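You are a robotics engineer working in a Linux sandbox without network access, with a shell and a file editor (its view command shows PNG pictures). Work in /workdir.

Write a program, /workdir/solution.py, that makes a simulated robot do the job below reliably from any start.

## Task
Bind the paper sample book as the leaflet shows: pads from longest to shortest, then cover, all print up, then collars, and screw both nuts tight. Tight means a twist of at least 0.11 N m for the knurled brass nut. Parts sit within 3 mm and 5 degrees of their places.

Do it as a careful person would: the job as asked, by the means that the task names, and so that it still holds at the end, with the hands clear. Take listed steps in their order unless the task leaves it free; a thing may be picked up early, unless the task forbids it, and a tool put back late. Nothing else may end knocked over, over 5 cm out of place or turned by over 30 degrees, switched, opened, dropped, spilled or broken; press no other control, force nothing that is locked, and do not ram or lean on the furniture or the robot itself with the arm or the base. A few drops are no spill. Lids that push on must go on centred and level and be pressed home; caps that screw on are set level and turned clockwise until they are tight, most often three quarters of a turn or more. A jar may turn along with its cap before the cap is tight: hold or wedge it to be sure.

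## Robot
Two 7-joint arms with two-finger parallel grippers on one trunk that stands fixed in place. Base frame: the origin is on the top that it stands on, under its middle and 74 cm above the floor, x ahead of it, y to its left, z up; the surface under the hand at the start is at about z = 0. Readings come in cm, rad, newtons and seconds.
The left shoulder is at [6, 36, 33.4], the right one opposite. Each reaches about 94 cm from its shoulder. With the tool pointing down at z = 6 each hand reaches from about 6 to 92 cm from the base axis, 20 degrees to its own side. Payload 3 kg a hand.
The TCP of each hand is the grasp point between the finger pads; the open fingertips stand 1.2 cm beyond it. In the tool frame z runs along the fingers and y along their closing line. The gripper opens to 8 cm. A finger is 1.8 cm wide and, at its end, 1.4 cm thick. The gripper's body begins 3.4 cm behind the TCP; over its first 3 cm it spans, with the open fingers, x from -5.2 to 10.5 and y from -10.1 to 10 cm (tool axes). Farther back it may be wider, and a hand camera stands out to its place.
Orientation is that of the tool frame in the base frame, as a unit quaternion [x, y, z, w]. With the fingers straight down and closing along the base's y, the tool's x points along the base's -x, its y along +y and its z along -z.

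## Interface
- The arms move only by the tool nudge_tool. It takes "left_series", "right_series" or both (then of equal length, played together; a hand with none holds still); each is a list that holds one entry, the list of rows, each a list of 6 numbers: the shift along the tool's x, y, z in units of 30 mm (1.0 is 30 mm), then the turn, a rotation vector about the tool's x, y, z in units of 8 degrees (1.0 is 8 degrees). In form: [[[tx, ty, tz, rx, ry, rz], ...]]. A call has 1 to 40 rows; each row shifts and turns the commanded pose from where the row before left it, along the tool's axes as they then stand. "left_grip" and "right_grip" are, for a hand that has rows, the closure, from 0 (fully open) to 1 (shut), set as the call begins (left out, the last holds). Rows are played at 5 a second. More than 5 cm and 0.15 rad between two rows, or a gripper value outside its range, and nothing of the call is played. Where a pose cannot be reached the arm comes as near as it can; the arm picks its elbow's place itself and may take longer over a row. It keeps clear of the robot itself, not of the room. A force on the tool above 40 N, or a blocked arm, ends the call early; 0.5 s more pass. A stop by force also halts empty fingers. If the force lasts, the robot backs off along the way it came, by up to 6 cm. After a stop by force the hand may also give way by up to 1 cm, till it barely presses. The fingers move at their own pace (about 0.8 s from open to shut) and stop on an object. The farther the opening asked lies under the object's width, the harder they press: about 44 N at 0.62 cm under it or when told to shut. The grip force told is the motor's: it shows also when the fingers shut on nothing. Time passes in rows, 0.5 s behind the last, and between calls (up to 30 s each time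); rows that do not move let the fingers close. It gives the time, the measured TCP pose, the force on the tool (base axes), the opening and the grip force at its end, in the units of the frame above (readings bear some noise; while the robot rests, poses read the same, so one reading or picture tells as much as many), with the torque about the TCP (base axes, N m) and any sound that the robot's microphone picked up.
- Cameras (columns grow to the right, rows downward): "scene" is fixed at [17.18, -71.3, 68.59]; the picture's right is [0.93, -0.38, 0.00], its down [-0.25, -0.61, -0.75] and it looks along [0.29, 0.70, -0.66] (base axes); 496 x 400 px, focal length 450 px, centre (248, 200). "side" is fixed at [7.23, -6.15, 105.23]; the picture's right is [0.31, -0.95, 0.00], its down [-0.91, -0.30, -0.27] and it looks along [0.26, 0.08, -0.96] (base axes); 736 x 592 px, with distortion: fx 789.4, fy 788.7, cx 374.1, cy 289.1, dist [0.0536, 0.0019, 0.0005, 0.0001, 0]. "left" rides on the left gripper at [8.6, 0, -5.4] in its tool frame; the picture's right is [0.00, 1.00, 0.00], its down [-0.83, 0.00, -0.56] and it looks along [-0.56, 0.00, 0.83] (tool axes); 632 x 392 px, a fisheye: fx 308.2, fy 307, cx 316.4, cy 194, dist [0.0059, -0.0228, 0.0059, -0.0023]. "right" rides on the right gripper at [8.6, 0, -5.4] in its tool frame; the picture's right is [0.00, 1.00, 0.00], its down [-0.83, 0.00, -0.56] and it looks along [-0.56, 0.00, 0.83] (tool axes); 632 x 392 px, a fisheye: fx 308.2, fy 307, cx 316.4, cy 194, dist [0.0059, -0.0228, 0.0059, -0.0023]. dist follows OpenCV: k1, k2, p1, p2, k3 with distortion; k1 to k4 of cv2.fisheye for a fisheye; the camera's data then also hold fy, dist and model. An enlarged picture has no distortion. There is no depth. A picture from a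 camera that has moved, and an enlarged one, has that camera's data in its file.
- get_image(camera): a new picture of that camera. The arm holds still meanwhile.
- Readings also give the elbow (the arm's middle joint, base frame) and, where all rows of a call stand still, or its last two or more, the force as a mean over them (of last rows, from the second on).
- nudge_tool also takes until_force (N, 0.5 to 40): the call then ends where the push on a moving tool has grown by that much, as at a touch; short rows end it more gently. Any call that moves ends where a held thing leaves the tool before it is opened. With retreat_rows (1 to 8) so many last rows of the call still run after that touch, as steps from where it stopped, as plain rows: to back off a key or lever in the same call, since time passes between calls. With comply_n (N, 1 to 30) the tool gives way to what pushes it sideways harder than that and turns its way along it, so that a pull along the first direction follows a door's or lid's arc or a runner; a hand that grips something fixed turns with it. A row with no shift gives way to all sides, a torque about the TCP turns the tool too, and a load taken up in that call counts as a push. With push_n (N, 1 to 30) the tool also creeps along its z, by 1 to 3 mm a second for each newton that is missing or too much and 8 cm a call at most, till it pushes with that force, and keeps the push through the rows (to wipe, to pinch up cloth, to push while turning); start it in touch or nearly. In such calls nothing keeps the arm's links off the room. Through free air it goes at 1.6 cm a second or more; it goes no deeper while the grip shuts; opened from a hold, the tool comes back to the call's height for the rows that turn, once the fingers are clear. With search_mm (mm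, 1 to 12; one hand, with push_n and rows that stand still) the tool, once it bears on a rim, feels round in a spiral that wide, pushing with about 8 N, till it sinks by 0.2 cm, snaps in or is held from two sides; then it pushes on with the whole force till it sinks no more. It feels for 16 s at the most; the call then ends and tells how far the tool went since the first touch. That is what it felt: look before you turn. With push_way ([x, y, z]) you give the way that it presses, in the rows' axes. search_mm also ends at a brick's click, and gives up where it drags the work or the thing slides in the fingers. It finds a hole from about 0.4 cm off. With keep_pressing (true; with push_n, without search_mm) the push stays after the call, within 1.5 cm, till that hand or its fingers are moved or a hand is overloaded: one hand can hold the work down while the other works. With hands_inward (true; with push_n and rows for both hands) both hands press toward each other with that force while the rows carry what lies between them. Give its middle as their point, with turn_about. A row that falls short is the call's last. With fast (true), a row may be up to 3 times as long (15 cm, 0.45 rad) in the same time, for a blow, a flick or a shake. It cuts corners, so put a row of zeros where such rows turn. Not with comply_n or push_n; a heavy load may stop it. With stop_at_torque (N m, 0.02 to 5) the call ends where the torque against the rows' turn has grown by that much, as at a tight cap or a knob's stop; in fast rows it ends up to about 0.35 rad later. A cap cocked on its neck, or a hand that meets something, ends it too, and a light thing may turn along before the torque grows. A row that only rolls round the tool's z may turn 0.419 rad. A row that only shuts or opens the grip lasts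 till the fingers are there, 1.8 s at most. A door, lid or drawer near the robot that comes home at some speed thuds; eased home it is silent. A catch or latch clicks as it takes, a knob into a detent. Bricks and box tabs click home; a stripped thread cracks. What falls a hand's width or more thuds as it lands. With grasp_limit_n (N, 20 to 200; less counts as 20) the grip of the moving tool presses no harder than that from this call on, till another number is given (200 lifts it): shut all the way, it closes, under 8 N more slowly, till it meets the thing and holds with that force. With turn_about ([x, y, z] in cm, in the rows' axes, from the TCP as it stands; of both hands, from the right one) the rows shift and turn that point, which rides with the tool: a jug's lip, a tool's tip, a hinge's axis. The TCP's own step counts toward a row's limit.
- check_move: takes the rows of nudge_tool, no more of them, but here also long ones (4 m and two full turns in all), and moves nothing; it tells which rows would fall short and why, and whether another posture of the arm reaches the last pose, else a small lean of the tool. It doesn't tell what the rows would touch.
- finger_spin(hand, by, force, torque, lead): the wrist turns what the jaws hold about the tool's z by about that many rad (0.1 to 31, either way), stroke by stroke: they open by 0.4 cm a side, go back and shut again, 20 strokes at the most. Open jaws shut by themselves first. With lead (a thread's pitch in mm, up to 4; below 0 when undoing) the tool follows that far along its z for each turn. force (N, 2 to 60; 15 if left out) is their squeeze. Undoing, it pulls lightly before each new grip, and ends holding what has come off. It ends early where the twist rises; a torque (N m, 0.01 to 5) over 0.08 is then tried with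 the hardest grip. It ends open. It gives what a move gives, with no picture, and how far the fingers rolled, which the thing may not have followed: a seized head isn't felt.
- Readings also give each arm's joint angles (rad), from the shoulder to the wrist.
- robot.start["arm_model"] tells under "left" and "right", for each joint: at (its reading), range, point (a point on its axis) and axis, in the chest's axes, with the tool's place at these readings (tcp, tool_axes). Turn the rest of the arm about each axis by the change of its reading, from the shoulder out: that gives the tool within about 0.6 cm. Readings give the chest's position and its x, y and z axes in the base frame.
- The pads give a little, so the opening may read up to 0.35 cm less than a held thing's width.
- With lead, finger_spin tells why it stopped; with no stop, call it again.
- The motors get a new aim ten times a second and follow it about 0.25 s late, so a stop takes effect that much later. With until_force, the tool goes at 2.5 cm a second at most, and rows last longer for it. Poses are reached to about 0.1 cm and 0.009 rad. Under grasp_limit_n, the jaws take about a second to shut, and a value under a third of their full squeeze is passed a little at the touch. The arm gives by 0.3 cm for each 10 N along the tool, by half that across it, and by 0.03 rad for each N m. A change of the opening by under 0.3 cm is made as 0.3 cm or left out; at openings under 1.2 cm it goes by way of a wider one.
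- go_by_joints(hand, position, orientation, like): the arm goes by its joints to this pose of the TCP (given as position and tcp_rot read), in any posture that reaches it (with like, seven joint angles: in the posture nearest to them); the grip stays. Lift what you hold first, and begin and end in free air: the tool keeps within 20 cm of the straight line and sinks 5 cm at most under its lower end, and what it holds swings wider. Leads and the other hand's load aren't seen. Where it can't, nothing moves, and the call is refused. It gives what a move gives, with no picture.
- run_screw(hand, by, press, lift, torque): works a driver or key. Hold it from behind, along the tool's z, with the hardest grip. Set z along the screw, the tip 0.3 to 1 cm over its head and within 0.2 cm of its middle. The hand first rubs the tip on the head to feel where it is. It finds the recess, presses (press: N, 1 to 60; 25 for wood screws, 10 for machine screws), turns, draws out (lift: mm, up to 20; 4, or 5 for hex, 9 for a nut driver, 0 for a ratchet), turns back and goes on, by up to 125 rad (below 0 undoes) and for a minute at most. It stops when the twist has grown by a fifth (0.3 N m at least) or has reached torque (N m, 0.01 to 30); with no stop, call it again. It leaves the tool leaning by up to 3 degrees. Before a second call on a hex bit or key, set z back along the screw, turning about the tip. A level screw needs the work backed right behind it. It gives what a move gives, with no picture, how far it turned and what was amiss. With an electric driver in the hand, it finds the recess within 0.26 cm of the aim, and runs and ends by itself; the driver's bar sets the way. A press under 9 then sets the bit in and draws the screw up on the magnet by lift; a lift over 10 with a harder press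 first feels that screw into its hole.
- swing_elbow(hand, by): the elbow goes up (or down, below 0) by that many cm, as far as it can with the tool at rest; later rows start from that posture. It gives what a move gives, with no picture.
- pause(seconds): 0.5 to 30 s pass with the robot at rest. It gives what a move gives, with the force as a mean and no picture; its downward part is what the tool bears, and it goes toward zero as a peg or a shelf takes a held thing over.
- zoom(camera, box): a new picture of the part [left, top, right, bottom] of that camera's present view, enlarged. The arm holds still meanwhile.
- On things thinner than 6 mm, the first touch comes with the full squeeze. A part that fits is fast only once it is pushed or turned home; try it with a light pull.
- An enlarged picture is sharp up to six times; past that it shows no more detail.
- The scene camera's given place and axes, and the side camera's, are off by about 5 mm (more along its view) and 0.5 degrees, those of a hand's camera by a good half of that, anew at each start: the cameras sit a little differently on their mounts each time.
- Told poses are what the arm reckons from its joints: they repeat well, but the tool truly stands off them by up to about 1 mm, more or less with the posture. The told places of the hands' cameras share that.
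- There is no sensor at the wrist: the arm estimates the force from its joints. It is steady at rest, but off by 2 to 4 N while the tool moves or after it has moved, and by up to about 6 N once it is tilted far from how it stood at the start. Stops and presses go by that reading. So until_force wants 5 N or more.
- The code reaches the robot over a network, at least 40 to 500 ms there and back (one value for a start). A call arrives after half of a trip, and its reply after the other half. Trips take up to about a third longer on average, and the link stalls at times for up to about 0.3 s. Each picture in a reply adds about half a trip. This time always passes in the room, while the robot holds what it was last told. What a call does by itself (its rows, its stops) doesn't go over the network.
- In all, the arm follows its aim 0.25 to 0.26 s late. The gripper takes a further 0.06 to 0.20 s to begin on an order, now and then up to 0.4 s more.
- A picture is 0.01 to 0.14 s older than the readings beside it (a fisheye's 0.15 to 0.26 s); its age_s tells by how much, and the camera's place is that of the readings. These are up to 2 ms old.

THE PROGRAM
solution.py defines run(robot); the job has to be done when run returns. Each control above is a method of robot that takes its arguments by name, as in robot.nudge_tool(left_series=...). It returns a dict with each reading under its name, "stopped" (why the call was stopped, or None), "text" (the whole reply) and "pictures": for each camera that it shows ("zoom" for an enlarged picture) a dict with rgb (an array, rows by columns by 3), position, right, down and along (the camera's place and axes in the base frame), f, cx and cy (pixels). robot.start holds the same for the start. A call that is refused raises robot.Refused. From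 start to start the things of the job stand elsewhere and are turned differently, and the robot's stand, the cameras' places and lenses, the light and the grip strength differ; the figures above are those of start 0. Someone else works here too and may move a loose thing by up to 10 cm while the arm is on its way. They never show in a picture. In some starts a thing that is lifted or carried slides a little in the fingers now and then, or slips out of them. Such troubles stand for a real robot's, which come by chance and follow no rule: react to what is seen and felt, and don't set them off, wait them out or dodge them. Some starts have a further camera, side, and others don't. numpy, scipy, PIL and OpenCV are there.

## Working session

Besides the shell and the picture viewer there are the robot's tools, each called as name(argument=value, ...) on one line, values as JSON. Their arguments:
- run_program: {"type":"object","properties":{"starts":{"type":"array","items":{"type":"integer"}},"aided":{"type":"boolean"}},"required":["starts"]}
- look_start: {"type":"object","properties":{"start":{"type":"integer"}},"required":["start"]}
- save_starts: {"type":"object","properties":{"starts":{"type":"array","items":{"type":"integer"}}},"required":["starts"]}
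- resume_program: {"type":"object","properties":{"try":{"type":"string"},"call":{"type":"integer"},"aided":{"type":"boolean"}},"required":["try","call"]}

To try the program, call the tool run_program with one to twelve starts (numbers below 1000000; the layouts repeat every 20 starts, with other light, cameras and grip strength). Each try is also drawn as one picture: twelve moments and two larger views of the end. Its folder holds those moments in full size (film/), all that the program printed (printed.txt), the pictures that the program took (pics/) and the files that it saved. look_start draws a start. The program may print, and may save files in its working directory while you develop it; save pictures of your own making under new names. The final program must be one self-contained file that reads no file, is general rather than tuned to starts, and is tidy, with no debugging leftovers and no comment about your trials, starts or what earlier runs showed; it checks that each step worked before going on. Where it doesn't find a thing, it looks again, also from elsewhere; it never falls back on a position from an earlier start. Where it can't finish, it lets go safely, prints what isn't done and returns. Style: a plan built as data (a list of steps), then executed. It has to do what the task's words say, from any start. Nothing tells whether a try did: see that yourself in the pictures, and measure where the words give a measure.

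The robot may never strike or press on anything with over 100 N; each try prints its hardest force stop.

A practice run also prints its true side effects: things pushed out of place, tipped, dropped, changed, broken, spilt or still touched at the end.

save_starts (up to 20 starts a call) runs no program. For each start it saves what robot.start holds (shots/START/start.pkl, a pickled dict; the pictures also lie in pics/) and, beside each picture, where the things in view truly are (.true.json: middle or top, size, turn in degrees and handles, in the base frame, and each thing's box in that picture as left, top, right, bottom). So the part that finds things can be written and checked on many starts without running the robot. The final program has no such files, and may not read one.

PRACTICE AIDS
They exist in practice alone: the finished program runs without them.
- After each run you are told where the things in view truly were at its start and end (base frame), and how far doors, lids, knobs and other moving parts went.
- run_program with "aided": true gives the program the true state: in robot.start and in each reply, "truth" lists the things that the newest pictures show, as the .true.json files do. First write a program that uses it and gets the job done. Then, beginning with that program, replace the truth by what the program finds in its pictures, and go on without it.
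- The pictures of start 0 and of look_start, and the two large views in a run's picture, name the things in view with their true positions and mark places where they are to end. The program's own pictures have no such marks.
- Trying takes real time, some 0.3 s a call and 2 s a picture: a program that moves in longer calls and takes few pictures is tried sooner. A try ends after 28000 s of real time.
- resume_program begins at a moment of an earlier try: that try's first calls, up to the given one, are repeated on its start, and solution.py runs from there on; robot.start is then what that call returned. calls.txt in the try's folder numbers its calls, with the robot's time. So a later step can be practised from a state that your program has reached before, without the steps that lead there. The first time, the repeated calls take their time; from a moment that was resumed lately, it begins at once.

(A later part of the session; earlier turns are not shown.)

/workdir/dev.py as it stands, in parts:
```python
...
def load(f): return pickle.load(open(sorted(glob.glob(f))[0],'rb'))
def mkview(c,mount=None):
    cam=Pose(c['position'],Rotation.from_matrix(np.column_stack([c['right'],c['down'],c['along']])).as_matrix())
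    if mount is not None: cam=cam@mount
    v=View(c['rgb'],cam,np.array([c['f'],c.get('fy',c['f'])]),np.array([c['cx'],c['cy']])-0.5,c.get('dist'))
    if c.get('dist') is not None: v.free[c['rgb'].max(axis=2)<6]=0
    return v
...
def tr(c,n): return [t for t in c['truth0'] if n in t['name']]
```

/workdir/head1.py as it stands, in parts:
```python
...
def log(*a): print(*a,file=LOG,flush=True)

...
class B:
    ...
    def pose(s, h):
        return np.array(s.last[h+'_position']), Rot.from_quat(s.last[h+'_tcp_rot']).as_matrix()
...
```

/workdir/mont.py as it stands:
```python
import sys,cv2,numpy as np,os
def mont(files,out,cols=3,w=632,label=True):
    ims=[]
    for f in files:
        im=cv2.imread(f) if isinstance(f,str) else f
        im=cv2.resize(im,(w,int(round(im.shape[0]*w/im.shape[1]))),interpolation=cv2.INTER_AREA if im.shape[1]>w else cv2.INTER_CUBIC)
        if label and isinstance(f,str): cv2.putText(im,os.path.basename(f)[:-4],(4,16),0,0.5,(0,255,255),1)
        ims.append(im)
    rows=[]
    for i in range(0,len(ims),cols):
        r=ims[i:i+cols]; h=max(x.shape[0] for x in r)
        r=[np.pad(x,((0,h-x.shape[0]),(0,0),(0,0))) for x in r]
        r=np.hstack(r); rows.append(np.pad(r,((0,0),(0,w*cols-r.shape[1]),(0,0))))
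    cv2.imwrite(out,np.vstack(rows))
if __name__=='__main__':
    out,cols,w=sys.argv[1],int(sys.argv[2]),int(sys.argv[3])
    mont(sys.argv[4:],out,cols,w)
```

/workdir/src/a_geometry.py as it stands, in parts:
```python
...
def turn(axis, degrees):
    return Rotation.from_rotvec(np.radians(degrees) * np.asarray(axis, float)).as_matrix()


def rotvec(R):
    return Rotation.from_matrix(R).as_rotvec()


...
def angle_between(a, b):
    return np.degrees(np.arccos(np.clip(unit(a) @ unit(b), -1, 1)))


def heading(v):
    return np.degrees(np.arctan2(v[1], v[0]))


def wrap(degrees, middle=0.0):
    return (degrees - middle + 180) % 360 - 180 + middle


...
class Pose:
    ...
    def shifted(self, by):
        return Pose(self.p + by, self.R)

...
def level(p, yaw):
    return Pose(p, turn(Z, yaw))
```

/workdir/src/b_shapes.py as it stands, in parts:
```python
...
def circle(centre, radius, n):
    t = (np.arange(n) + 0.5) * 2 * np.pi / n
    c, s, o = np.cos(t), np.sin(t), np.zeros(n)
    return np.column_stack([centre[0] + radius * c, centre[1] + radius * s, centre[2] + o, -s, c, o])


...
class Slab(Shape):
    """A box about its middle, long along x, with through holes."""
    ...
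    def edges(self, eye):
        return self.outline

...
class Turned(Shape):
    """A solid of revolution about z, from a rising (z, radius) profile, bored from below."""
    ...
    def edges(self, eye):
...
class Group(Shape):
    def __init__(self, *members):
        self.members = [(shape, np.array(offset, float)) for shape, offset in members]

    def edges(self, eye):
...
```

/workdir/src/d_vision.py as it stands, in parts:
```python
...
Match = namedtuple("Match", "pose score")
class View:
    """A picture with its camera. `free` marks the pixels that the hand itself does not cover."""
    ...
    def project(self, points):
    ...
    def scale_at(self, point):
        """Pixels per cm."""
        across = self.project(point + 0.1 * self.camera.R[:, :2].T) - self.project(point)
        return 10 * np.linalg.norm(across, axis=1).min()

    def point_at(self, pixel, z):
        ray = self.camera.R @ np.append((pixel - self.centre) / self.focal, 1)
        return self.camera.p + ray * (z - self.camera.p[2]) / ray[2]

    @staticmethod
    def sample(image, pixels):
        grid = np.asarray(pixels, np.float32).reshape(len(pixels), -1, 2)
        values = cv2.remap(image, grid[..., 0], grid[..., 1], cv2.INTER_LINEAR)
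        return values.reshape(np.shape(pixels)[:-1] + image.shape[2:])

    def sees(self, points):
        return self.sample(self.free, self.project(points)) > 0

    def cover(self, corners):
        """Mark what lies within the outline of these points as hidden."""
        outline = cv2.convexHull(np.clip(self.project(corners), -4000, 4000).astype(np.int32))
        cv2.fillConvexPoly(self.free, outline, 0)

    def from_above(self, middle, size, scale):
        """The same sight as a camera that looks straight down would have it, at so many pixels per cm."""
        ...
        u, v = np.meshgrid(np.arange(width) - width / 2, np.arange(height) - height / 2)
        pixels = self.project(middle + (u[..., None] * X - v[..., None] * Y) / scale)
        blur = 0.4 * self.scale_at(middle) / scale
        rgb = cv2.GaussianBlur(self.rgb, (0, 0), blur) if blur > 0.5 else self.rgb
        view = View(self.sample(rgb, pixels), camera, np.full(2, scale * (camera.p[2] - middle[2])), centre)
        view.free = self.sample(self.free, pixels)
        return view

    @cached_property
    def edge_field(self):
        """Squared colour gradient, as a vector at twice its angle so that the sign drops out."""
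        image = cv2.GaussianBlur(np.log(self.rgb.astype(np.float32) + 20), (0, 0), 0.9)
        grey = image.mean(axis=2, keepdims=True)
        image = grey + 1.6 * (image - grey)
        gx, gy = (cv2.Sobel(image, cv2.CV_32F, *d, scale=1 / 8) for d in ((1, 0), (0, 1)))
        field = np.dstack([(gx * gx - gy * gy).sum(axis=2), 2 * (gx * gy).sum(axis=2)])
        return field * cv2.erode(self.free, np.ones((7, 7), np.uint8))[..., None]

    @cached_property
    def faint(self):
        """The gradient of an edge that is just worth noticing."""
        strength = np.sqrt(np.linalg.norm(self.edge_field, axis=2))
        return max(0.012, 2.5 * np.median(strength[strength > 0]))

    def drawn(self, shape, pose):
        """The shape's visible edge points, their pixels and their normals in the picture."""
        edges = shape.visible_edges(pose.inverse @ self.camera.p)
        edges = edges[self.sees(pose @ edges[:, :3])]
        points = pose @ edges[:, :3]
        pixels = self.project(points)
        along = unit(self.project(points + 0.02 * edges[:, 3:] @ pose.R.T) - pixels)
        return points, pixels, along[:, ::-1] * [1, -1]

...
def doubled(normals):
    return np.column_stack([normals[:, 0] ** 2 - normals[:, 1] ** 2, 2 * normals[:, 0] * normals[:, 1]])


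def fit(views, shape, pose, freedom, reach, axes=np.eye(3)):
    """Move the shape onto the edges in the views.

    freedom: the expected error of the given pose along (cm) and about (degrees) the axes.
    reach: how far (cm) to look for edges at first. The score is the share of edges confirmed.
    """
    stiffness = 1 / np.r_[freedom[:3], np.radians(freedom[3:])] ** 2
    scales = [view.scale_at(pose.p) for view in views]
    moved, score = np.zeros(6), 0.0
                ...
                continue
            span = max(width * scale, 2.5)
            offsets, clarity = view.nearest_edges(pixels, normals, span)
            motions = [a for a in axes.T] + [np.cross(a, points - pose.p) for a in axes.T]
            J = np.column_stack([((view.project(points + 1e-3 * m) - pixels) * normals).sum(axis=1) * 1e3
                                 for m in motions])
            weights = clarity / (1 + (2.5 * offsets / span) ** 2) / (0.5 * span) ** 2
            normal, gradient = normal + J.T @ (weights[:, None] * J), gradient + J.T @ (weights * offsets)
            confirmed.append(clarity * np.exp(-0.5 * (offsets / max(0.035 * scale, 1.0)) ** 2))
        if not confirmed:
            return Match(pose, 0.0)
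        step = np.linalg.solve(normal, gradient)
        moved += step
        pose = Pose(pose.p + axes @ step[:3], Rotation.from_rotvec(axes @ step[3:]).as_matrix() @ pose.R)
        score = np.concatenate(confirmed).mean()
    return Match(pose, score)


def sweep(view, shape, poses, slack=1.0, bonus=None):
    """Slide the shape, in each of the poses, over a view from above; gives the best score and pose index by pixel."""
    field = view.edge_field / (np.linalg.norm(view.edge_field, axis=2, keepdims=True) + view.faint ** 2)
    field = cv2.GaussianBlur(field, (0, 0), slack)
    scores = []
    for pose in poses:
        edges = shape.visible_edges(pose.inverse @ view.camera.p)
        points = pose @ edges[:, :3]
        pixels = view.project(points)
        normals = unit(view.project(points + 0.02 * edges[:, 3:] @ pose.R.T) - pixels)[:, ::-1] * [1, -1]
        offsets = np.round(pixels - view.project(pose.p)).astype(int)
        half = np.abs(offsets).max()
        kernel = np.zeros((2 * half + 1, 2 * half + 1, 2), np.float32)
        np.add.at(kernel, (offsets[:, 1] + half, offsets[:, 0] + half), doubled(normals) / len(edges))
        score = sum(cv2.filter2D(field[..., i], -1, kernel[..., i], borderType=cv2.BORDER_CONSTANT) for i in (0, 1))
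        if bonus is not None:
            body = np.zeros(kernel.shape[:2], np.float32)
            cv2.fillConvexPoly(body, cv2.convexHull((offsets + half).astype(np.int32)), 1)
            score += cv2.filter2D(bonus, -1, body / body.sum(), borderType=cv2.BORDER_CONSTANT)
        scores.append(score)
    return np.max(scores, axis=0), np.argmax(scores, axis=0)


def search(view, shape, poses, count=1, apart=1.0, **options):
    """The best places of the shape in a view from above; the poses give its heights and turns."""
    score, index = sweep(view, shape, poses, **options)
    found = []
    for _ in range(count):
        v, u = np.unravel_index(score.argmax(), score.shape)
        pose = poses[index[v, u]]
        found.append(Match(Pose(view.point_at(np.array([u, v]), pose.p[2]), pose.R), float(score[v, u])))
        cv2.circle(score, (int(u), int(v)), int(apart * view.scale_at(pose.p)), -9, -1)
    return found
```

```bash
cd /workdir && cat > t6.py <<'EOF'
from dev import *
mounts=pickle.load(open('mounts.pkl','rb'))
def tint(rgb):
    L=np.log(np.asarray(rgb,np.float32)+20)
    return L@np.array([[1,-1,0],[.58,.58,-1.15],[.1,.1,.1]],np.float32).T*0.707
def likeness(rgb,c): return np.exp(-0.5*((tint(rgb)-tint(c))**2).sum(-1)/0.15**2)
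def axes(sh):
    out=[np.eye(3)]
    if sh is COLLAR: out+=[turn(Z,h)@turn(Y,90) for h in range(0,180,20)]+[turn(Z,h)@turn(Y,47) for h in range(0,360,30)]
    else: out+=[turn(Z,h)@turn(Y,90) for h in range(0,360,20)]
    return out
def without_lines(view,length):
    F=view.edge_field; N=F/(np.linalg.norm(F,axis=2,keepdims=True)+view.faint**2); keep=np.ones(F.shape[:2],np.float32)
    for a in range(0,180,6):
        k=np.zeros((length|1,)*2,np.float32); c=length//2; d=np.array([np.cos(np.radians(a)),np.sin(np.radians(a))])
        cv2.line(k,tuple(np.round(c-c*d).astype(int).tolist()),tuple(np.round(c+c*d).astype(int).tolist()),1); k/=k.sum()
        al=N@doubled(d[None,::-1]*[1,-1])[0].astype(np.float32)
        run=cv2.filter2D(al,-1,k)
        keep=np.minimum(keep,np.where(al>0.7*np.linalg.norm(N,axis=2),np.clip((0.8-cv2.dilate(run,(k>0).astype(np.uint8)))/0.25,0,1),1))
    return keep
use=int(sys.argv[1]); sc=float(sys.argv[2]); ims=[]
for s in (22,23,30,32,34,37,38,39):
    t0=time.time(); res={'collar':[]}
    for k in (12,14):
        c=load(f'runs/005_start{s}/p{k+use:03d}*'); v=mkview(c,Pose(mounts[s]))
        for x in (40,47.5):
            for y in v.camera.p[1]+np.array([-4.5,4.5]):
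                top=v.from_above(np.array([x,y,1.]),(10.5,12),sc)
                if len(sys.argv)>3:
                    keep=without_lines(top,int(3*sc)); top.faint; top.edge_field=top.edge_field*(keep**4)[...,None]
                for n,sh,col in (('collar',COLLAR,(140,125,97)),):
                    for m in search(top,sh,[Pose([x,y,.7],R) for R in axes(sh)],count=4,apart=1.2,slack=1.0,bonus=0.25*likeness(top.rgb,col)):
                        f=fit([v],sh,m.pose,[.3,.3,.4,10,10,10],0.15); res[n].append((m,f,v))
    for n in res:
        ms=[]
        for m in sorted(res[n],key=lambda m:-m[1].score-m[0].score):
            if all(np.linalg.norm(m[0].pose.p-o[0].pose.p)>1.2 for o in ms) and m[0].pose.p[0]<52: ms.append(m)
        T=np.array([t['centre'] for t in tr(c,n)])
        print(s,n,' '.join('%s%.2f/%.2f(%d)'%('*' if np.linalg.norm((T-m.pose.p)[:,:2],axis=1).min()<.9 else '',m.score,f.score,f.pose.tilt) for m,f,_ in ms[:6]),round(time.time()-t0,1))
EOF
python3 t6.py 1 18; echo; python3 t6.py 1 18 x;  echo; python3 t6.py 0 14 x
```

```text
22 collar *0.88/0.81(0) 0.67/0.65(100) 0.67/0.63(101) 0.58/0.68(87) 0.60/0.65(87) 0.60/0.61(86) 1.7
23 collar *0.98/0.94(0) *0.63/0.74(89) 0.60/0.72(80) 0.63/0.62(89) 0.64/0.61(89) 0.65/0.60(89) 1.7
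30 collar *0.92/0.94(2) *0.91/0.90(0) 0.63/0.62(87) 0.63/0.62(87) 0.60/0.63(87) 0.60/0.62(87) 1.5
32 collar *1.00/0.91(0) *0.95/0.91(0) 0.65/0.66(79) 0.65/0.65(88) 0.60/0.67(79) 0.67/0.60(88) 1.6
34 collar *0.91/0.93(1) *0.77/0.83(46) 0.58/0.62(88) 0.62/0.55(88) 0.54/0.63(102) 0.67/0.48(87) 1.6
37 collar *0.83/0.81(1) 0.66/0.63(86) 0.64/0.62(88) 0.61/0.64(88) 0.60/0.64(86) 0.61/0.62(86) 1.6
38 collar *0.91/0.85(0) *0.84/0.91(40) 0.60/0.64(87) 0.61/0.62(87) 0.61/0.59(88) 0.63/0.56(88) 1.6
39 collar *0.99/0.93(0) *0.95/0.94(0) 0.65/0.65(88) 0.63/0.62(88) 0.62/0.62(88) 0.59/0.64(88) 1.7

22 collar *0.68/0.81(0) 0.48/0.45(89) 0.56/0.36(76) 0.41/0.50(37) *0.48/0.42(53) 0.35/0.49(44) 2.5
23 collar *0.93/0.94(0) *0.51/0.74(89) 0.58/0.51(88) 0.61/0.38(102) 0.54/0.41(38) 0.50/0.36(78) 2.8
30 collar *0.88/0.94(2) *0.79/0.90(0) 0.59/0.53(92) 0.62/0.49(88) 0.46/0.49(45) 0.51/0.39(38) 2.5
32 collar *1.00/0.91(0) *0.95/0.91(0) 0.57/0.40(93) 0.46/0.50(42) 0.52/0.44(92) 0.61/0.35(88) 2.6
34 collar *0.91/0.93(1) *0.70/0.83(46) 0.52/0.44(91) 0.46/0.49(40) 0.51/0.41(95) 0.35/0.48(88) 2.6
37 collar *0.80/0.81(1) *0.49/0.74(48) 0.54/0.59(103) 0.52/0.58(92) 0.59/0.47(89) 0.56/0.47(74) 2.3
38 collar *0.91/0.85(0) *0.77/0.91(40) 0.50/0.44(39) 0.43/0.43(92) 0.42/0.43(87) 0.47/0.33(78) 2.7
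39 collar *0.94/0.94(0) *0.96/0.93(0) 0.56/0.47(88) 0.47/0.53(82) 0.49/0.48(43) 0.57/0.38(94) 2.3

22 collar *0.51/0.63(4) 0.40/0.71(87) 0.63/0.48(78) 0.43/0.60(78) 0.33/0.57(60) 0.48/0.40(100) 1.9
23 collar *0.84/0.70(40) *0.52/0.61(87) 0.55/0.50(35) 0.51/0.50(85) 0.34/0.66(65) 0.44/0.51(77) 1.8
30 collar *0.91/0.83(33) *0.74/0.69(1) 0.46/0.60(101) 0.54/0.51(35) 0.46/0.59(77) 0.48/0.48(93) 1.9
32 collar *0.98/0.82(20) *0.87/0.70(44) 0.42/0.65(78) 0.47/0.56(102) 0.50/0.47(87) 0.51/0.42(103) 1.9
34 collar *0.82/0.69(42) *0.59/0.65(47) 0.44/0.61(101) 0.56/0.49(36) 0.40/0.61(78) 0.52/0.45(89) 1.8
37 collar *0.71/0.70(1) 0.47/0.61(101) 0.47/0.58(78) 0.59/0.45(87) 0.54/0.50(100) *0.45/0.57(47) 1.9
38 collar *0.85/0.71(3) *0.71/0.80(39) 0.52/0.59(101) 0.48/0.59(77) 0.55/0.50(87) 0.53/0.48(39) 1.9
39 collar *0.87/0.72(3) *0.83/0.65(49) 0.47/0.55(101) 0.44/0.57(86) 0.55/0.45(88) 0.54/0.46(38) 2.0/workdir/t6.py:19: RuntimeWarning: overflow encountered in divide
  keep=np.minimum(keep,np.where(al>0.7*np.linalg.norm(N,axis=2),np.clip((0.8-cv2.dilate(run,(k>0).astype(np.uint8)))/0.25,0,1),1))
/workdir/t6.py:19: RuntimeWarning: overflow encountered in divide
  keep=np.minimum(keep,np.where(al>0.7*np.linalg.norm(N,axis=2),np.clip((0.8-cv2.dilate(run,(k>0).astype(np.uint8)))/0.25,0,1),1))
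```

```bash
cd /workdir && python3 - <<'EOF'
s=open('src/d_vision.py').read()
i=s.index("def sweep("); j=s.index("def search(")
new='''def sweep(view, shape, poses, slack=1.0, bonus=None):
    """Slide the shape, in each of the poses, over a view from above; gives the best score and pose index by pixel.

    Edges of both directions have to be there, so that a mere straight line scores low.
    """
    field = view.edge_field / (np.linalg.norm(view.edge_field, axis=2, keepdims=True) + view.faint ** 2)
    field = cv2.split(cv2.GaussianBlur(field, (0, 0), slack))
    scores = []
    for pose in poses:
        _, pixels, normals = view.drawn(shape, pose, anywhere=True)
        offsets = np.round(pixels - view.project(pose.p)).astype(int)
        half = np.abs(offsets).max()
        directions = doubled(normals)
        major = directions @ directions.mean(axis=0) > 0
        agreement = []
        for group in (major, ~major):
            kernel = np.zeros((2 * half + 1, 2 * half + 1, 2), np.float32)
            np.add.at(kernel, (offsets[group, 1] + half, offsets[group, 0] + half), directions[group] / group.sum())
            agreement.append(sum(cv2.filter2D(f, -1, k, borderType=cv2.BORDER_CONSTANT)
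                                 for f, k in zip(field, cv2.split(kernel))))
        score = 0.65 * np.minimum(*agreement) + 0.35 * np.maximum(*agreement)
        if bonus is not None:
            body = np.zeros(kernel.shape[:2], np.float32)
            cv2.fillConvexPoly(body, cv2.convexHull((offsets + half).astype(np.int32)), 1)
            score += cv2.filter2D(bonus, -1, body / body.sum(), borderType=cv2.BORDER_CONSTANT)
        scores.append(score)
    return np.max(scores, axis=0), np.argmax(scores, axis=0)


'''
s=s[:i]+new+s[j:]
s=s.replace("def drawn(self, shape, pose):","def drawn(self, shape, pose, anywhere=False):")
s=s.replace("        edges = edges[self.sees(pose @ edges[:, :3])]\n","        if not anywhere:\n            edges = edges[self.sees(pose @ edges[:, :3])]\n")
open('src/d_vision.py','w').write(s)
EOF
python3 t6.py 1 18; echo; python3 t6.py 0 14
```

```text
22 collar *0.87/0.81(0) 0.41/0.76(72) 0.47/0.63(56) 0.39/0.69(72) 0.50/0.55(79) 0.37/0.64(78) 3.3
23 collar *0.96/0.94(0) *0.62/0.74(89) 0.45/0.71(77) 0.56/0.54(89) 0.43/0.65(80) 0.45/0.56(78) 2.4
30 collar *0.90/0.94(2) *0.91/0.90(0) 0.44/0.75(75) 0.46/0.70(75) 0.40/0.66(61) 0.39/0.65(79) 2.4
32 collar *1.00/0.91(0) *0.93/0.91(0) 0.44/0.72(76) 0.44/0.66(76) 0.40/0.63(103) 0.51/0.51(82) 2.3
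34 collar *0.90/0.93(1) *0.76/0.83(46) 0.51/0.65(79) 0.42/0.71(76) 0.42/0.71(76) 0.39/0.60(79) 2.3
37 collar *0.83/0.81(1) *0.55/0.74(48) 0.47/0.71(76) 0.43/0.74(76) 0.49/0.62(86) 0.49/0.59(103) 2.5
38 collar *0.89/0.85(0) *0.83/0.91(40) 0.43/0.71(75) 0.38/0.70(75) 0.39/0.64(78) 0.50/0.44(39) 2.2
39 collar *0.98/0.93(0) *0.94/0.94(0) 0.42/0.69(76) 0.48/0.59(46) 0.44/0.64(79) 0.37/0.61(103) 2.4

22 collar *0.71/0.63(4) 0.48/0.67(51) 0.42/0.63(78) 0.48/0.53(80) 0.34/0.62(58) 0.46/0.49(80) 1.8
23 collar *0.81/0.77(2) *0.60/0.61(87) 0.41/0.70(77) 0.41/0.66(77) 0.44/0.54(88) 0.53/0.42(35) 1.7
30 collar *0.87/0.83(33) *0.81/0.69(1) 0.54/0.52(39) 0.36/0.69(76) 0.37/0.60(79) 0.37/0.57(76) 1.7
32 collar *0.97/0.82(20) *0.84/0.75(2) 0.39/0.69(76) 0.40/0.66(77) 0.46/0.57(80) 0.37/0.60(103) 1.7
34 collar *0.79/0.69(42) *0.62/0.65(47) 0.38/0.68(76) 0.40/0.64(76) 0.54/0.49(37) 0.49/0.53(88) 1.8
37 collar *0.77/0.70(1) 0.47/0.65(86) 0.43/0.68(76) *0.54/0.57(47) 0.51/0.50(100) 0.46/0.53(69) 1.7
38 collar *0.77/0.80(39) *0.84/0.71(3) 0.48/0.52(105) 0.50/0.48(39) 0.34/0.61(76) 0.33/0.61(75) 1.9
39 collar *0.89/0.72(3) *0.81/0.80(1) 0.46/0.62(91) 0.49/0.57(86) 0.32/0.68(76) 0.33/0.64(77) 2.0
```

```bash
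cd /workdir && python3 - <<'EOF'
import json,glob
for s in range(20):
    T={}
    for f in glob.glob(f'shots/{s}/pics/*.true.json'):
        for t in json.load(open(f))['things']: T[t['name']]=t
    g=lambda n:[(t['centre'][:2],t['yaw']) for k,t in T.items() if n in k]
    print(s,g('leaflet'),g('back'),g('mat'),g('cover board'),g('pad board'),[k for k in T if not any(w in k for w in('pad','cover','nut','collar','leaflet','back','mat'))])
EOF
```

```text
0 [([62.6, 2.0], -90.0)] [([29.5, 2.0], -90.0)] [] [] [([36.5, 30.5], -90.0)] []
1 [([62.7, 0.8], -89.0)] [([29.5, 2.0], -90.0)] [] [([44.0, 2.0], -90.0)] [] []
2 [([62.6, 2.0], -90.0)] [([29.5, 2.0], -90.0)] [] [] [([36.5, -26.5], -90.0)] []
3 [([62.6, 2.0], -90.0)] [([29.5, 2.0], -90.0)] [] [] [([36.5, 30.5], -90.0)] []
4 [([62.6, -3.0], -90.0)] [([29.5, -3.0], -90.0)] [] [] [([36.5, -31.5], -90.0)] []
5 [([62.6, -3.1], -90.0)] [([29.8, -4.4], -87.0)] [] [([44.4, -2.4], -93.0)] [] []
6 [([62.4, 6.2], -89.0)] [([29.5, 7.0], -90.0)] [] [([44.0, 7.0], -90.0)] [] []
7 [([62.6, 2.0], -90.0)] [([29.5, 2.0], -90.0)] [] [] [([36.5, 30.5], -90.0)] []
8 [([62.6, 2.0], -90.0)] [([29.5, 2.0], -90.0)] [] [] [([36.5, 30.5], -90.0)] []
9 [([62.6, 2.0], -90.0)] [([29.5, 2.0], -90.0)] [] [] [([36.5, -26.5], -90.0)] []
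10 [([62.6, 2.0], -90.0)] [([29.5, 2.0], -90.0)] [] [] [([36.5, 30.5], -90.0)] []
11 [([62.6, -3.0], -90.0)] [([29.5, -3.0], -90.0)] [] [] [([36.5, -31.5], -90.0)] []
12 [([62.6, 2.0], -90.0)] [([29.5, 2.0], -90.0)] [] [] [([36.5, -26.5], -90.0)] []
13 [([62.6, 2.0], -90.0)] [([29.5, 2.0], -90.0)] [] [] [([36.5, 30.5], -90.0)] []
14 [([62.6, 2.0], -90.0)] [([29.5, 2.0], -90.0)] [] [] [([36.5, 30.5], -90.0)] []
15 [([62.4, 1.4], -89.0)] [([29.5, 2.0], -90.0)] [] [] [([35.6, 29.3], -89.0)] []
16 [([62.6, -3.0], -90.0)] [([30.2, -4.8], -88.0)] [] [] [([36.5, -31.5], -90.0)] []
17 [([62.6, 2.0], -90.0)] [([29.5, 2.0], -90.0)] [] [([44.0, 2.0], -90.0)] [] []
18 [([62.6, -2.2], -90.0)] [([29.5, -3.0], -90.0)] [] [] [([36.2, 26.1], -90.0)] []
19 [([62.7, -4.8], -90.0)] [([29.5, -3.0], -90.0)] [] [] [([36.6, 23.7], -90.0)] []
```

```bash
cd /workdir && cat > t7.py <<'EOF'
from dev import *
def lofted(a,b,spacing):
    """points on the box-like solid between two (z, x0,x1,y0,y1) sections"""
    pts=[]
    for t in np.linspace(0,1,int(abs(b[0]-a[0])/spacing)+2):
        z,x0,x1,y0,y1=np.array(a)*(1-t)+np.array(b)*t
        pts+=[(x,y,z) for x in (x0,x1) for y in (y0,y1)]
    return np.array(pts)
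def parts(o):
    y=o/2; P=[lofted((1.25,-.9,.9,y,y+1.4),(-0.75,-.9,.9,y,y+1.4),.5),lofted((-0.75,-.9,.9,y+.3,y+1.5),(-3.4,-1,1,y+1.5,y+4),.5)]
    return P+[p*[1,-1,1] for p in P]+[np.array([(x,y,-3.4) for x in (-2,2) for y in np.linspace(-10,10,21)])]
ims=[]
for f,mo in (('runs/021_start0/p007*',None),('runs/020_start0/p009*',None),('runs/005_start30/p010*',30),('runs/017_start0/p004*',None)):
    c=load(f); v=mkview(c,Pose(pickle.load(open('mounts.pkl','rb'))[mo]) if mo else None); st=c['state']; T=Pose(st['left_position'],Rotation.from_quat(st['left_tcp_rot']).as_matrix())
    im=cv2.resize(c['rgb'][...,::-1],None,fx=1.5,fy=1.5)
    for p in parts(st['left_opening']): cv2.polylines(im,[cv2.convexHull((v.project(T@p)*1.5).astype(np.int32))],True,(255,0,255),1)
    ims.append(im)
mont(ims,'v/m.png',2,948)
EOF
python3 t7.py
```

```text
(no output)
```

View /workdir/v/m.png

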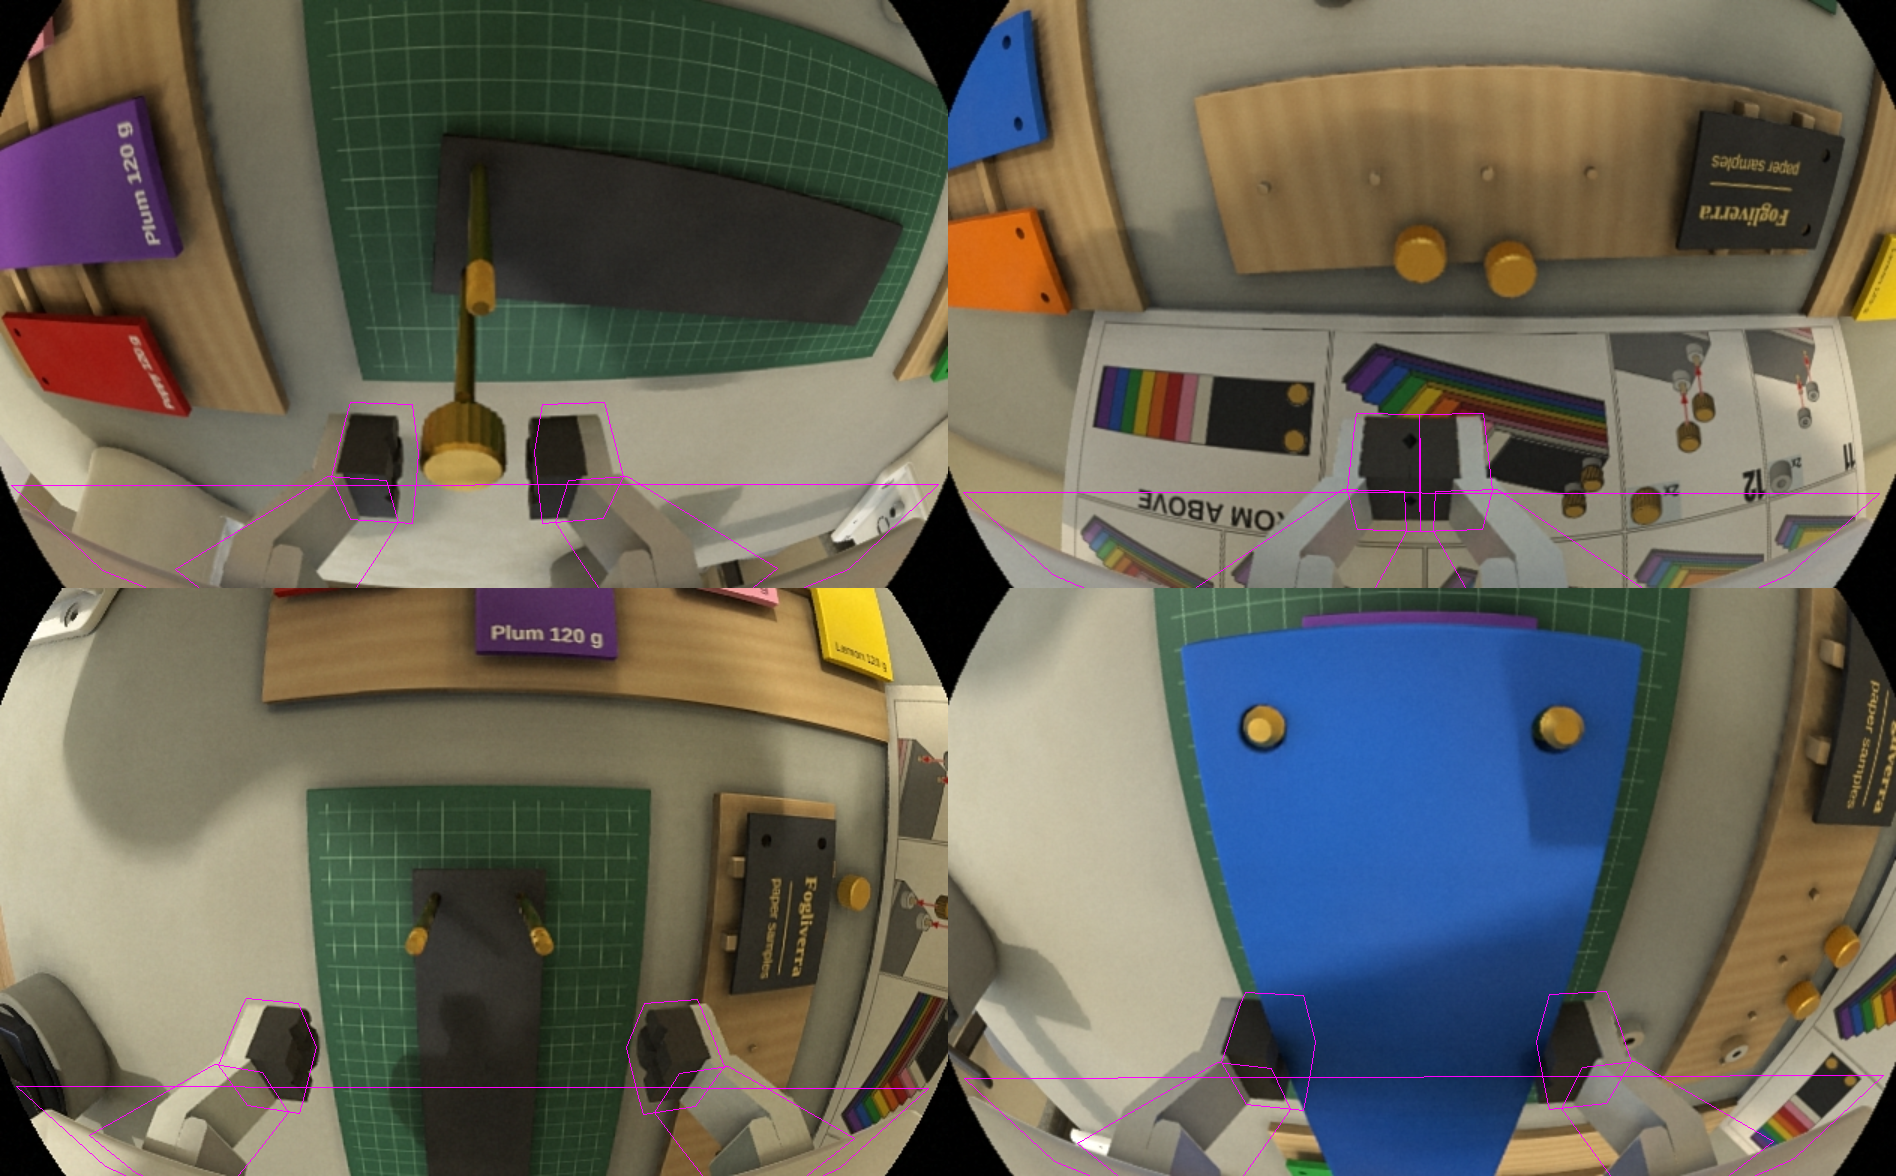

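```bash
cd /workdir
python3 - <<'EOF'
import pickle,numpy as np
P=np.array([[pickle.load(open(f'/workdir/shots/{s}/start.pkl','rb'))[h+'_position'] for h in('left','right')] for s in range(20)])
print(P.min(0),P.max(0))
EOF
cat > src/c_things.py <<'EOF'
# ------------------------------------------------------------------------------------ things
# Sheets have x toward their holes and z out of their print; collars and nuts have z up.
# The book's frame lies midway between the tips of its posts, with x toward that end.

SHEET_WIDTH = 5.6
HOLE_RADIUS = 0.3
HOLE_INSET = 1.2
POST_OFFSETS = (1.8, -1.8)
POST_LENGTH = 6.8
THREAD_LENGTH = 1.25
THREAD_PITCH = 0.08
NUT_SLIP_ON = 0.5
BOARD_TOP = 0.8
RAIL_TOP = 1.6
MAT_TOP = 0.3

PADS = [("purple pad", 19.6, (121, 64, 134)), ("blue pad", 18.2, (32, 70, 132)),
        ("green pad", 16.8, (43, 129, 48)), ("yellow pad", 15.4, (202, 161, 17)),
        ("orange pad", 14.0, (197, 96, 14)), ("red pad", 12.6, (155, 29, 18)),
        ("pink pad", 11.2, (215, 131, 130)), ("white pad", 9.8, (177, 164, 135))]
BLACK, WOOD, BRASS, STEEL = (46, 43, 35), (160, 128, 83), (175, 128, 45), (140, 125, 97)

COLLAR = Turned([(-0.4, 0.75), (0.4, 0.75)], bore=0.29, bore_top=0.4)
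NUT = Turned([(-0.72, 0.65), (-0.52, 0.65), (-0.42, 0.9), (0.62, 0.9), (0.72, 0.8)], bore=0.275, bore_top=0.3)
PAD_BOARD = Slab(33, 22, BOARD_TOP)
PAD_SLOTS = (-12.9, -4.3, 4.3, 12.9)
COVER_SLOT = 8.5

Block = namedtuple("Block", "pose half radius")
Block.__doc__ = "An obstacle: a box with rounded corners that reaches down from its top without end."


def post_tips(offsets=POST_OFFSETS, length=THREAD_LENGTH):
    tip = Turned([(-length, 0.245), (-0.1, 0.245), (0.0, 0.15)])
    return Group(*[(tip, y * Y) for y in offsets])


class Thing:
    """Something on the table. `seat` is its pose in the book's frame once it is part of the book."""

    def __init__(self, name, shape, colour, height, fittings=()):
        self.name, self.shape, self.colour, self.height, self.fittings = name, shape, colour, height, fittings
        self.half = shape.half
        self.pose = self.seat = None
        self.failed_grasps = []

    @property
    def is_round(self):
        return isinstance(self.shape, Turned)

    @property
    def holes(self):
        """The point midway between a sheet's holes, on its underside."""
        return np.array([self.half[0] - HOLE_INSET, 0, -self.half[2]])

    def corners(self):
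        return self.half * np.array(list(itertools.product((-1, 1), repeat=3)))

    def lean(self, R):
        """Degrees by which a collar or nut with these axes is off upright."""
        tilt = angle_between(R[:, 2], Z)
        return min(tilt, 180 - tilt) if self.shape is COLLAR else tilt

    def depth(self, R):
        """How far a collar or nut with these axes reaches below its middle."""
        return self.half[2] * abs(R[2, 2]) + self.half[0] * np.hypot(*R[:2, 2])

    def blocks(self):
        if self.is_round:
            R = self.pose.R
            along = self.half[0] * abs(R[2, 2]) + self.half[2] * np.hypot(*R[:2, 2])
            half = np.array([along, self.half[0], self.depth(R)])
            return [Block(level(self.pose.p, heading(R[:, 2])), half, half[:2].min() * abs(R[2, 2]) ** 8)]
        return [Block(self.pose, self.half, 0.0)] + [
            Block(self.pose @ Pose((x, y, 0)), np.array([a, b, top - self.half[2]]), 0.0)
            for x, y, a, b, top in self.fittings]


def sheet(name, length, thickness, colour):
    holes = [(length / 2 - HOLE_INSET, y) for y in POST_OFFSETS]
    return Thing(name, Slab(length, SHEET_WIDTH, thickness, holes), colour, RAIL_TOP + thickness / 2)


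def pad_board(name):
    return Thing(name, PAD_BOARD, WOOD, BOARD_TOP / 2, [(0, y, 16.5, 0.4, RAIL_TOP) for y in (-3.2, 3.2)])


def cover_board():
    rails = [(COVER_SLOT + x, 0, 0.4, 3.5, RAIL_TOP) for x in (-1.6, 1.6)]
    pegs = [(x, 0, 0.2, 0.2, 1.3) for x in (-11.0, -7.2, -3.4, 0.4)]
    return Thing("cover board", Slab(27, 7.5, BOARD_TOP), WOOD, BOARD_TOP / 2, rails + pegs)


def distances(blocks, points, padding=0.0):
    """How far each point is from the table and the blocks, these widened by the padding."""
    nearest = points[..., 2].copy()
    for pose, half, radius in blocks:
        local = (points - pose.p) @ pose.R
        beyond = np.abs(local[..., :2]) - half[:2] + radius
        beside = np.linalg.norm(np.maximum(beyond, 0), axis=-1) + np.minimum(beyond.max(axis=-1), 0) - radius - padding
        above = local[..., 2] - half[2]
        outside = np.hypot(np.maximum(beside, 0), np.maximum(above, 0))
        nearest = np.minimum(nearest, outside + np.minimum(np.maximum(beside, above), 0))
    return nearest


def surface_height(blocks, places):
    """The height of the topmost surface at each of the places."""
    heights = np.arange(0, 9, 0.05)
    columns = np.asarray(places, float)[..., None, :] * [1, 1, 0] + heights[:, None] * Z
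    return (heights * (distances(blocks, columns) < 0.025)).max(axis=-1)


EOF
python3 - <<'EOF'
s=open('/workdir/src/d_vision.py').read()
i=s.index("def sweep(")
new='''def sweep(view, shape, pose, colour=None):
    """Slide the shape, at the height and turn of the pose, over a view from above; gives a score for each pixel.

    Edges of both directions have to be there, so that a mere straight line scores low.
    """
    _, pixels, normals = view.drawn(shape, pose, anywhere=True)
    offsets = np.round(pixels - view.project(pose.p)).astype(int)
    half = np.abs(offsets).max()
    directions, agreement = doubled(normals), []
    for group in two_directions(normals):
        kernel = np.zeros((2 * half + 1, 2 * half + 1, 2), np.float32)
        np.add.at(kernel, (offsets[group, 1] + half, offsets[group, 0] + half), directions[group] / group.sum())
        agreement.append(sum(correlate(*pair) for pair in zip(view.soft_field, cv2.split(kernel))))
    score = 0.65 * np.minimum(*agreement) + 0.35 * np.maximum(*agreement)
    if colour is not None:
        body = np.zeros(kernel.shape[:2], np.float32)
        cv2.fillConvexPoly(body, cv2.convexHull((offsets + half).astype(np.int32)), 1)
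        score += 0.35 * correlate(likeness(view.tints, colour), body / body.sum())
    return score


def correlate(image, kernel):
    return cv2.filter2D(image, -1, kernel, borderType=cv2.BORDER_CONSTANT)


def peak(view, score, pose):
    v, u = np.unravel_index(score.argmax(), score.shape)
    return Match(Pose(view.point_at(np.array([u, v]), pose.p[2]), pose.R), float(score[v, u]))


def search(view, shape, poses, colour, count, apart):
    """The likeliest places of the shape in a view from above; the poses give its heights and turns."""
    scores = np.array([sweep(view, shape, pose, colour) for pose in poses])
    score, index = scores.max(axis=0), scores.argmax(axis=0)
    found = []
    for _ in range(count):
        v, u = np.unravel_index(score.argmax(), score.shape)
        found.append(peak(view, score, poses[index[v, u]]))
        cv2.circle(score, (int(u), int(v)), int(apart * view.scale_at(poses[0].p)), -9, -1)
    return found


def best_of(matches):
    return max(matches, key=lambda match: match.score)


def identify(views, shape, poses, freedom, play, good, axes=np.eye(3)):
    """Fit the shape from the first pose. Unless that turns out good, try all poses, each slid by up to `play` cm."""
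    best = fit(views, shape, poses[0], freedom, 0.25, axes)
    if best.score >= good:
        return best
    size = 2 * (np.linalg.norm(shape.half) + play) + 1
    patch = views[0].from_above(poses[0].p, (size, size), np.clip(200 / size, 9, 26))
    near = np.zeros(patch.free.shape, np.float32)
    cv2.circle(near, (len(near) // 2,) * 2, int(play * len(near) / size), 1, -1)
    starts = sorted((peak(patch, sweep(patch, shape, pose) + near, pose) for pose in poses), key=lambda m: -m.score)
    return best_of([best] + [fit(views, shape, start.pose, freedom, 0.25, axes) for start in starts[:8]])
'''
s=s[:i]+new+'\n\n'
s=s.replace('''    def drawn(self, shape, pose, anywhere=False):''','''    @cached_property
    def soft_field(self):
        """The edge field with all clear edges made alike, and a little blurred."""
        field = self.edge_field / (np.linalg.norm(self.edge_field, axis=2, keepdims=True) + self.faint ** 2)
        return cv2.split(cv2.GaussianBlur(field, (0, 0), 1.2))

    @cached_property
    def tints(self):
        return tint(self.rgb)

    def colour_match(self, thing, pose):
        """How well the inside of the thing's outline has its colour, from 0 to 1."""
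        spots = pose @ (np.array([(x, y, 0) for x in (-0.6, -0.3, 0, 0.3, 0.6) for y in (-0.6, 0, 0.6)]) * thing.half)
        spots = spots[self.sees(spots)]
        return np.median(likeness(self.sample(self.tints, self.project(spots)), thing.colour)) if len(spots) else 0.0

    def drawn(self, shape, pose, anywhere=False):''')
s=s.replace('''def fit(views''','''def two_directions(normals):
    """Split edge points into those that run along the outline's main direction and the others."""
    directions = doubled(normals)
    major = directions @ directions.mean(axis=0) > 0
    return [major, ~major] if 0 < major.sum() < len(major) else [major | True] * 2


def tint(rgb):
    """Two axes of hue and, counting for less, one of brightness."""
    weights = np.array([[0.71, -0.71, 0], [0.41, 0.41, -0.82], [0.07, 0.07, 0.07]], np.float32)
    return np.log(np.asarray(rgb, np.float32) + 20) @ weights.T


def likeness(tints, colour):
    return np.exp(-0.5 * ((tints - tint(colour)) ** 2).sum(axis=-1) / 0.15 ** 2)


def fit(views''')
s=s.replace('''            confirmed.append(clarity * np.exp(-0.5 * (offsets / max(0.035 * scale, 1.0)) ** 2))
''','''            close = clarity * np.exp(-0.5 * (offsets / max(0.035 * scale, 1.0)) ** 2)
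            confirmed.append(0.5 * close.mean() + 0.5 * min(close[group].mean() for group in two_directions(normals)))
''').replace("score = np.concatenate(confirmed).mean()","score = float(np.mean(confirmed))")
s=s.replace('''    def sample(image, pixels):
''','''    def sample(image, pixels):
        if len(pixels) == 0:
            return np.zeros(0)
''')
open('/workdir/src/d_vision.py','w').write(s)
s=open('/workdir/src/b_shapes.py').read()
s=s.replace('''        self.members = [(shape, np.array(offset, float)) for shape, offset in members]
''','''        self.members = members
        self.half = np.max([shape.half + np.abs(offset) for shape, offset in members], axis=0)
''')
open('/workdir/src/b_shapes.py','w').write(s)
EOF
cat > src/e_hands.py <<'EOF'
# ------------------------------------------------------------------------------------- hands

FINGER_REACH = 1.28
FINGER_HALF_WIDTH = 0.9
FULL_OPENING = 8.0


class Setback(Exception):
    """Something did not go as meant; the step begins again with a fresh look."""


def lofted(first, second, spacing):
    """Points on the faces of the solid between two sections, each given as (z, x from, x to, y from, y to)."""
    counts = (np.maximum(np.abs(np.diff(first[1:])), np.abs(np.diff(second[1:])))[::2] / spacing).astype(int) + 2
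    levels = np.linspace(first, second, int(abs(second[0] - first[0]) / (2 * spacing)) + 2)
    return np.array([(x, y, z) for k, (z, x0, x1, y0, y1) in enumerate(levels)
                     for i, x in enumerate(np.linspace(x0, x1, counts[0]))
                     for j, y in enumerate(np.linspace(y0, y1, counts[1]))
                     if k == 0 or i in (0, counts[0] - 1) or j in (0, counts[1] - 1)])


FINGER_PAD = lofted((FINGER_REACH, -0.9, 0.9, 0, 1.4), (-0.7, -0.9, 0.9, 0, 1.5), 0.4)
FINGER_LINK = lofted((-0.7, -0.9, 0.9, 0.3, 1.5), (-3.4, -1, 1, 1.5, 3.1), 0.8)
HAND_BODY = np.vstack([lofted((-3.0, -2.4, 2.4, -10.4, 10.4), (-8, -2.6, 2.6, -10.4, 10.4), 1.3),
                       lofted((-4.2, -5.6, -2, -2, 2), (-8.7, -5.6, -2, -2, 2), 1.2),
                       lofted((-4.8, 9.2, 10.4, -2.4, 2.4), (-6.1, 6.8, 11, -2.4, 2.4), 1.0),
                       lofted((-9, -5, 5, -5, 5), (-24, -6, 6, -6, 6), 3.5)])


def finger_parts(opening):
    return [(part + opening / 2 * Y) * [1, side, 1] for part in (FINGER_PAD, FINGER_LINK) for side in (1, -1)]


def hand_points(opening):
    return np.vstack(finger_parts(opening) + [HAND_BODY])


def finger_drop(pitch):
    """How far the fingers' lowest corner lies under the TCP."""
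    return FINGER_REACH * np.cos(np.radians(pitch)) + FINGER_HALF_WIDTH * abs(np.sin(np.radians(pitch)))


class Link:
    """The robot, with its latest readings."""

    def __init__(self, robot):
        self.robot, self.reading = robot, robot.start

    def call(self, control, **arguments):
        try:
            reply = getattr(self.robot, control)(**arguments)
        except self.robot.Refused as refusal:
            raise Setback(f"{control} was refused: {refusal}") from refusal
        if control != "check_move":
            self.reading = reply
        return reply


class Hand:
    """One arm with its gripper and camera. `aim` follows the commanded pose, `hold` is the load's pose in the tool."""

    def __init__(self, link, side, middle_yaw):
        self.link, self.side, self.middle_yaw = link, side, middle_yaw
        self.aim = self.pose
        self.lens = link.reading["pictures"][side]
        self.mount = self.pose.inverse @ self.told_camera(self.lens)
        self.camera_error = np.zeros(3)
        self.load = self.hold = None

    def read(self, name):
        return self.link.reading[f"{self.side}_{name}"]

    @property
    def pose(self):
        return Pose(self.read("position"), Rotation.from_quat(self.read("tcp_rot")).as_matrix())

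    @property
    def opening(self):
        return self.read("opening")

    def yaw_of(self, pose):
        """The tool's yaw, counted the way round that the wrist can go."""
        return wrap(heading(pose.R[:, 1]) - 90, self.middle_yaw)

    def path(self, waypoints, step, swing=7.0):
        poses = []
        for a, b in zip([self.aim, *waypoints], waypoints):
            spin = self.yaw_of(b) - self.yaw_of(a)
            lean = rotvec(turn(Z, -spin) @ b.R @ a.R.T)
            n = int(max(np.linalg.norm(b.p - a.p) / step, np.hypot(spin, np.degrees(np.linalg.norm(lean))) / swing)) + 1
            poses += [Pose(a.p + t * (b.p - a.p), turn(Z, t * spin) @ Rotation.from_rotvec(t * lean).as_matrix() @ a.R)
                      for t in np.arange(1, n + 1) / n]
        return poses

    def rows(self, poses):
        """Rows through the poses, and where they end; the rounding of each row is made up for in the next."""
        rows, at = [], self.aim
        for pose in poses:
            step = at.inverse @ pose
            shift, spin = np.round(step.p, 2), np.round(rotvec(step.R), 3)
            rows.append([float(v) for v in (*shift / 3, *np.degrees(spin) / 8)])
            at = at @ Pose(shift, Rotation.from_rotvec(spin).as_matrix())
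        return rows, at

    def reaches(self, *waypoints):
        rows, _ = self.rows(self.path(waypoints, 60, 50))
        return "fall short" not in self.link.call("check_move", **{f"{self.side}_series": [rows]})["text"]

    def play(self, poses, opening=None, **options):
        """Go through the poses. False if a stop that the options ask for ended the move."""
        if opening is not None:
            options[f"{self.side}_grip"] = float(1 - opening / FULL_OPENING)
        for first in range(0, len(poses), 40):
            rows, end = self.rows(poses[first:first + 40])
            stopped = self.link.call("nudge_tool", **{f"{self.side}_series": [rows]}, **options)["stopped"]
            astray = np.linalg.norm(self.pose.p - end.p) > 0.8
            self.aim = self.pose if stopped or astray else end
            if stopped and "left the tool" in stopped:
                self.lose_load()
            if stopped and ("until_force" in options or "stop_at_torque" in options):
                return False
            if stopped or astray:
                raise Setback(f"the {self.side} hand did not get through: {stopped or 'it fell short'}")
        return True

    def lose_load(self):
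        name = "load"
        if self.load:
            name, self.load.pose = self.load.name, self.pose @ self.hold
        self.load = None
        raise Setback(f"the {name} slipped out of the fingers")

    def move(self, *waypoints, step=3.0, **options):
        return self.play(self.path(waypoints, step), **options)

    def feel(self, goal, step=0.12, force=6.5):
        """Go slowly toward the goal until something is in the way; gives how far short of it the tool is."""
        for _ in range(3):
            start = self.aim
            if self.move(goal, step=step, until_force=force):
                return 0.0
            if np.linalg.norm(self.aim.p - start.p) < 0.15:
                break
        return float(np.linalg.norm(self.aim.p - goal.p))

    def settle(self, goal, point=(0, 0, 0)):
        """Go to the goal and trim the aim until this point of the tool is where it should be."""
        self.move(goal, step=1.5)
        for _ in range(8):
            error = goal @ point - self.pose @ point
            if np.hypot(*error[:2]) < 0.04 and abs(error[2]) < 0.1:
                break
            self.move(self.aim.shifted(0.7 * error))

    def open(self, opening):
        self.load = None
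        self.move(self.aim, opening=opening)

    def close(self, force):
        self.move(self.aim, opening=0.0, grasp_limit_n=force)

    def take_posture(self, joints):
        """Keep the tool where it is and bring the arm back to the posture nearest to these joint angles."""
        self.link.call("go_by_joints", hand=self.side, position=self.aim.p.tolist(), like=list(joints),
                       orientation=Rotation.from_matrix(self.aim.R).as_quat().tolist())
        self.aim = self.pose

    @staticmethod
    def told_camera(picture):
        axes = np.column_stack([picture["right"], picture["down"], picture["along"]])
        return Pose(picture["position"], Rotation.from_matrix(axes).as_matrix())

    def view_of(self, picture, camera):
        focal = np.array([picture["f"], picture.get("fy", picture["f"])])
        centre = np.array([picture["cx"], picture["cy"]]) - 0.5
        return View(picture["rgb"], camera @ Pose(self.camera_error), focal, centre, picture.get("dist"))

    def lens_at(self, pose):
        """The camera's geometry with the tool at this pose, for planning."""
        return self.view_of(self.lens, pose @ self.mount)

    def look(self, points=None):
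        """The camera's whole picture, or an enlarged one of the part that holds the points."""
        if points is None:
            picture = self.link.call("get_image", camera=self.side)["pictures"][self.side]
        else:
            picture = self.link.call("zoom", camera=self.side, box=self.box_around(points))["pictures"]["zoom"]
        view = self.view_of(picture, self.told_camera(picture))
        view.free[view.rgb.max(axis=2) < 5] = 0
        for part in finger_parts(self.opening):
            view.cover(self.pose @ part)
        return view

    def box_around(self, points):
        pixels = self.lens_at(self.pose).project(points)
        size = np.array(self.lens["rgb"].shape[1::-1])
        middle = np.clip((pixels.min(axis=0) + pixels.max(axis=0)) / 2, 12, size - 12)
        half = np.minimum(np.maximum(np.ptp(pixels, axis=0) / 2 + 8, 45), np.minimum(middle, size - middle))
        return [int(v) for v in (*middle - half, *middle + half)]


EOF
```

```text
[[ 47.93  13.67  25.35]
 [ 48.29 -37.16  25.59]] [[64.12 40.92 35.71]
 [63.18 -9.15 35.59]]
```

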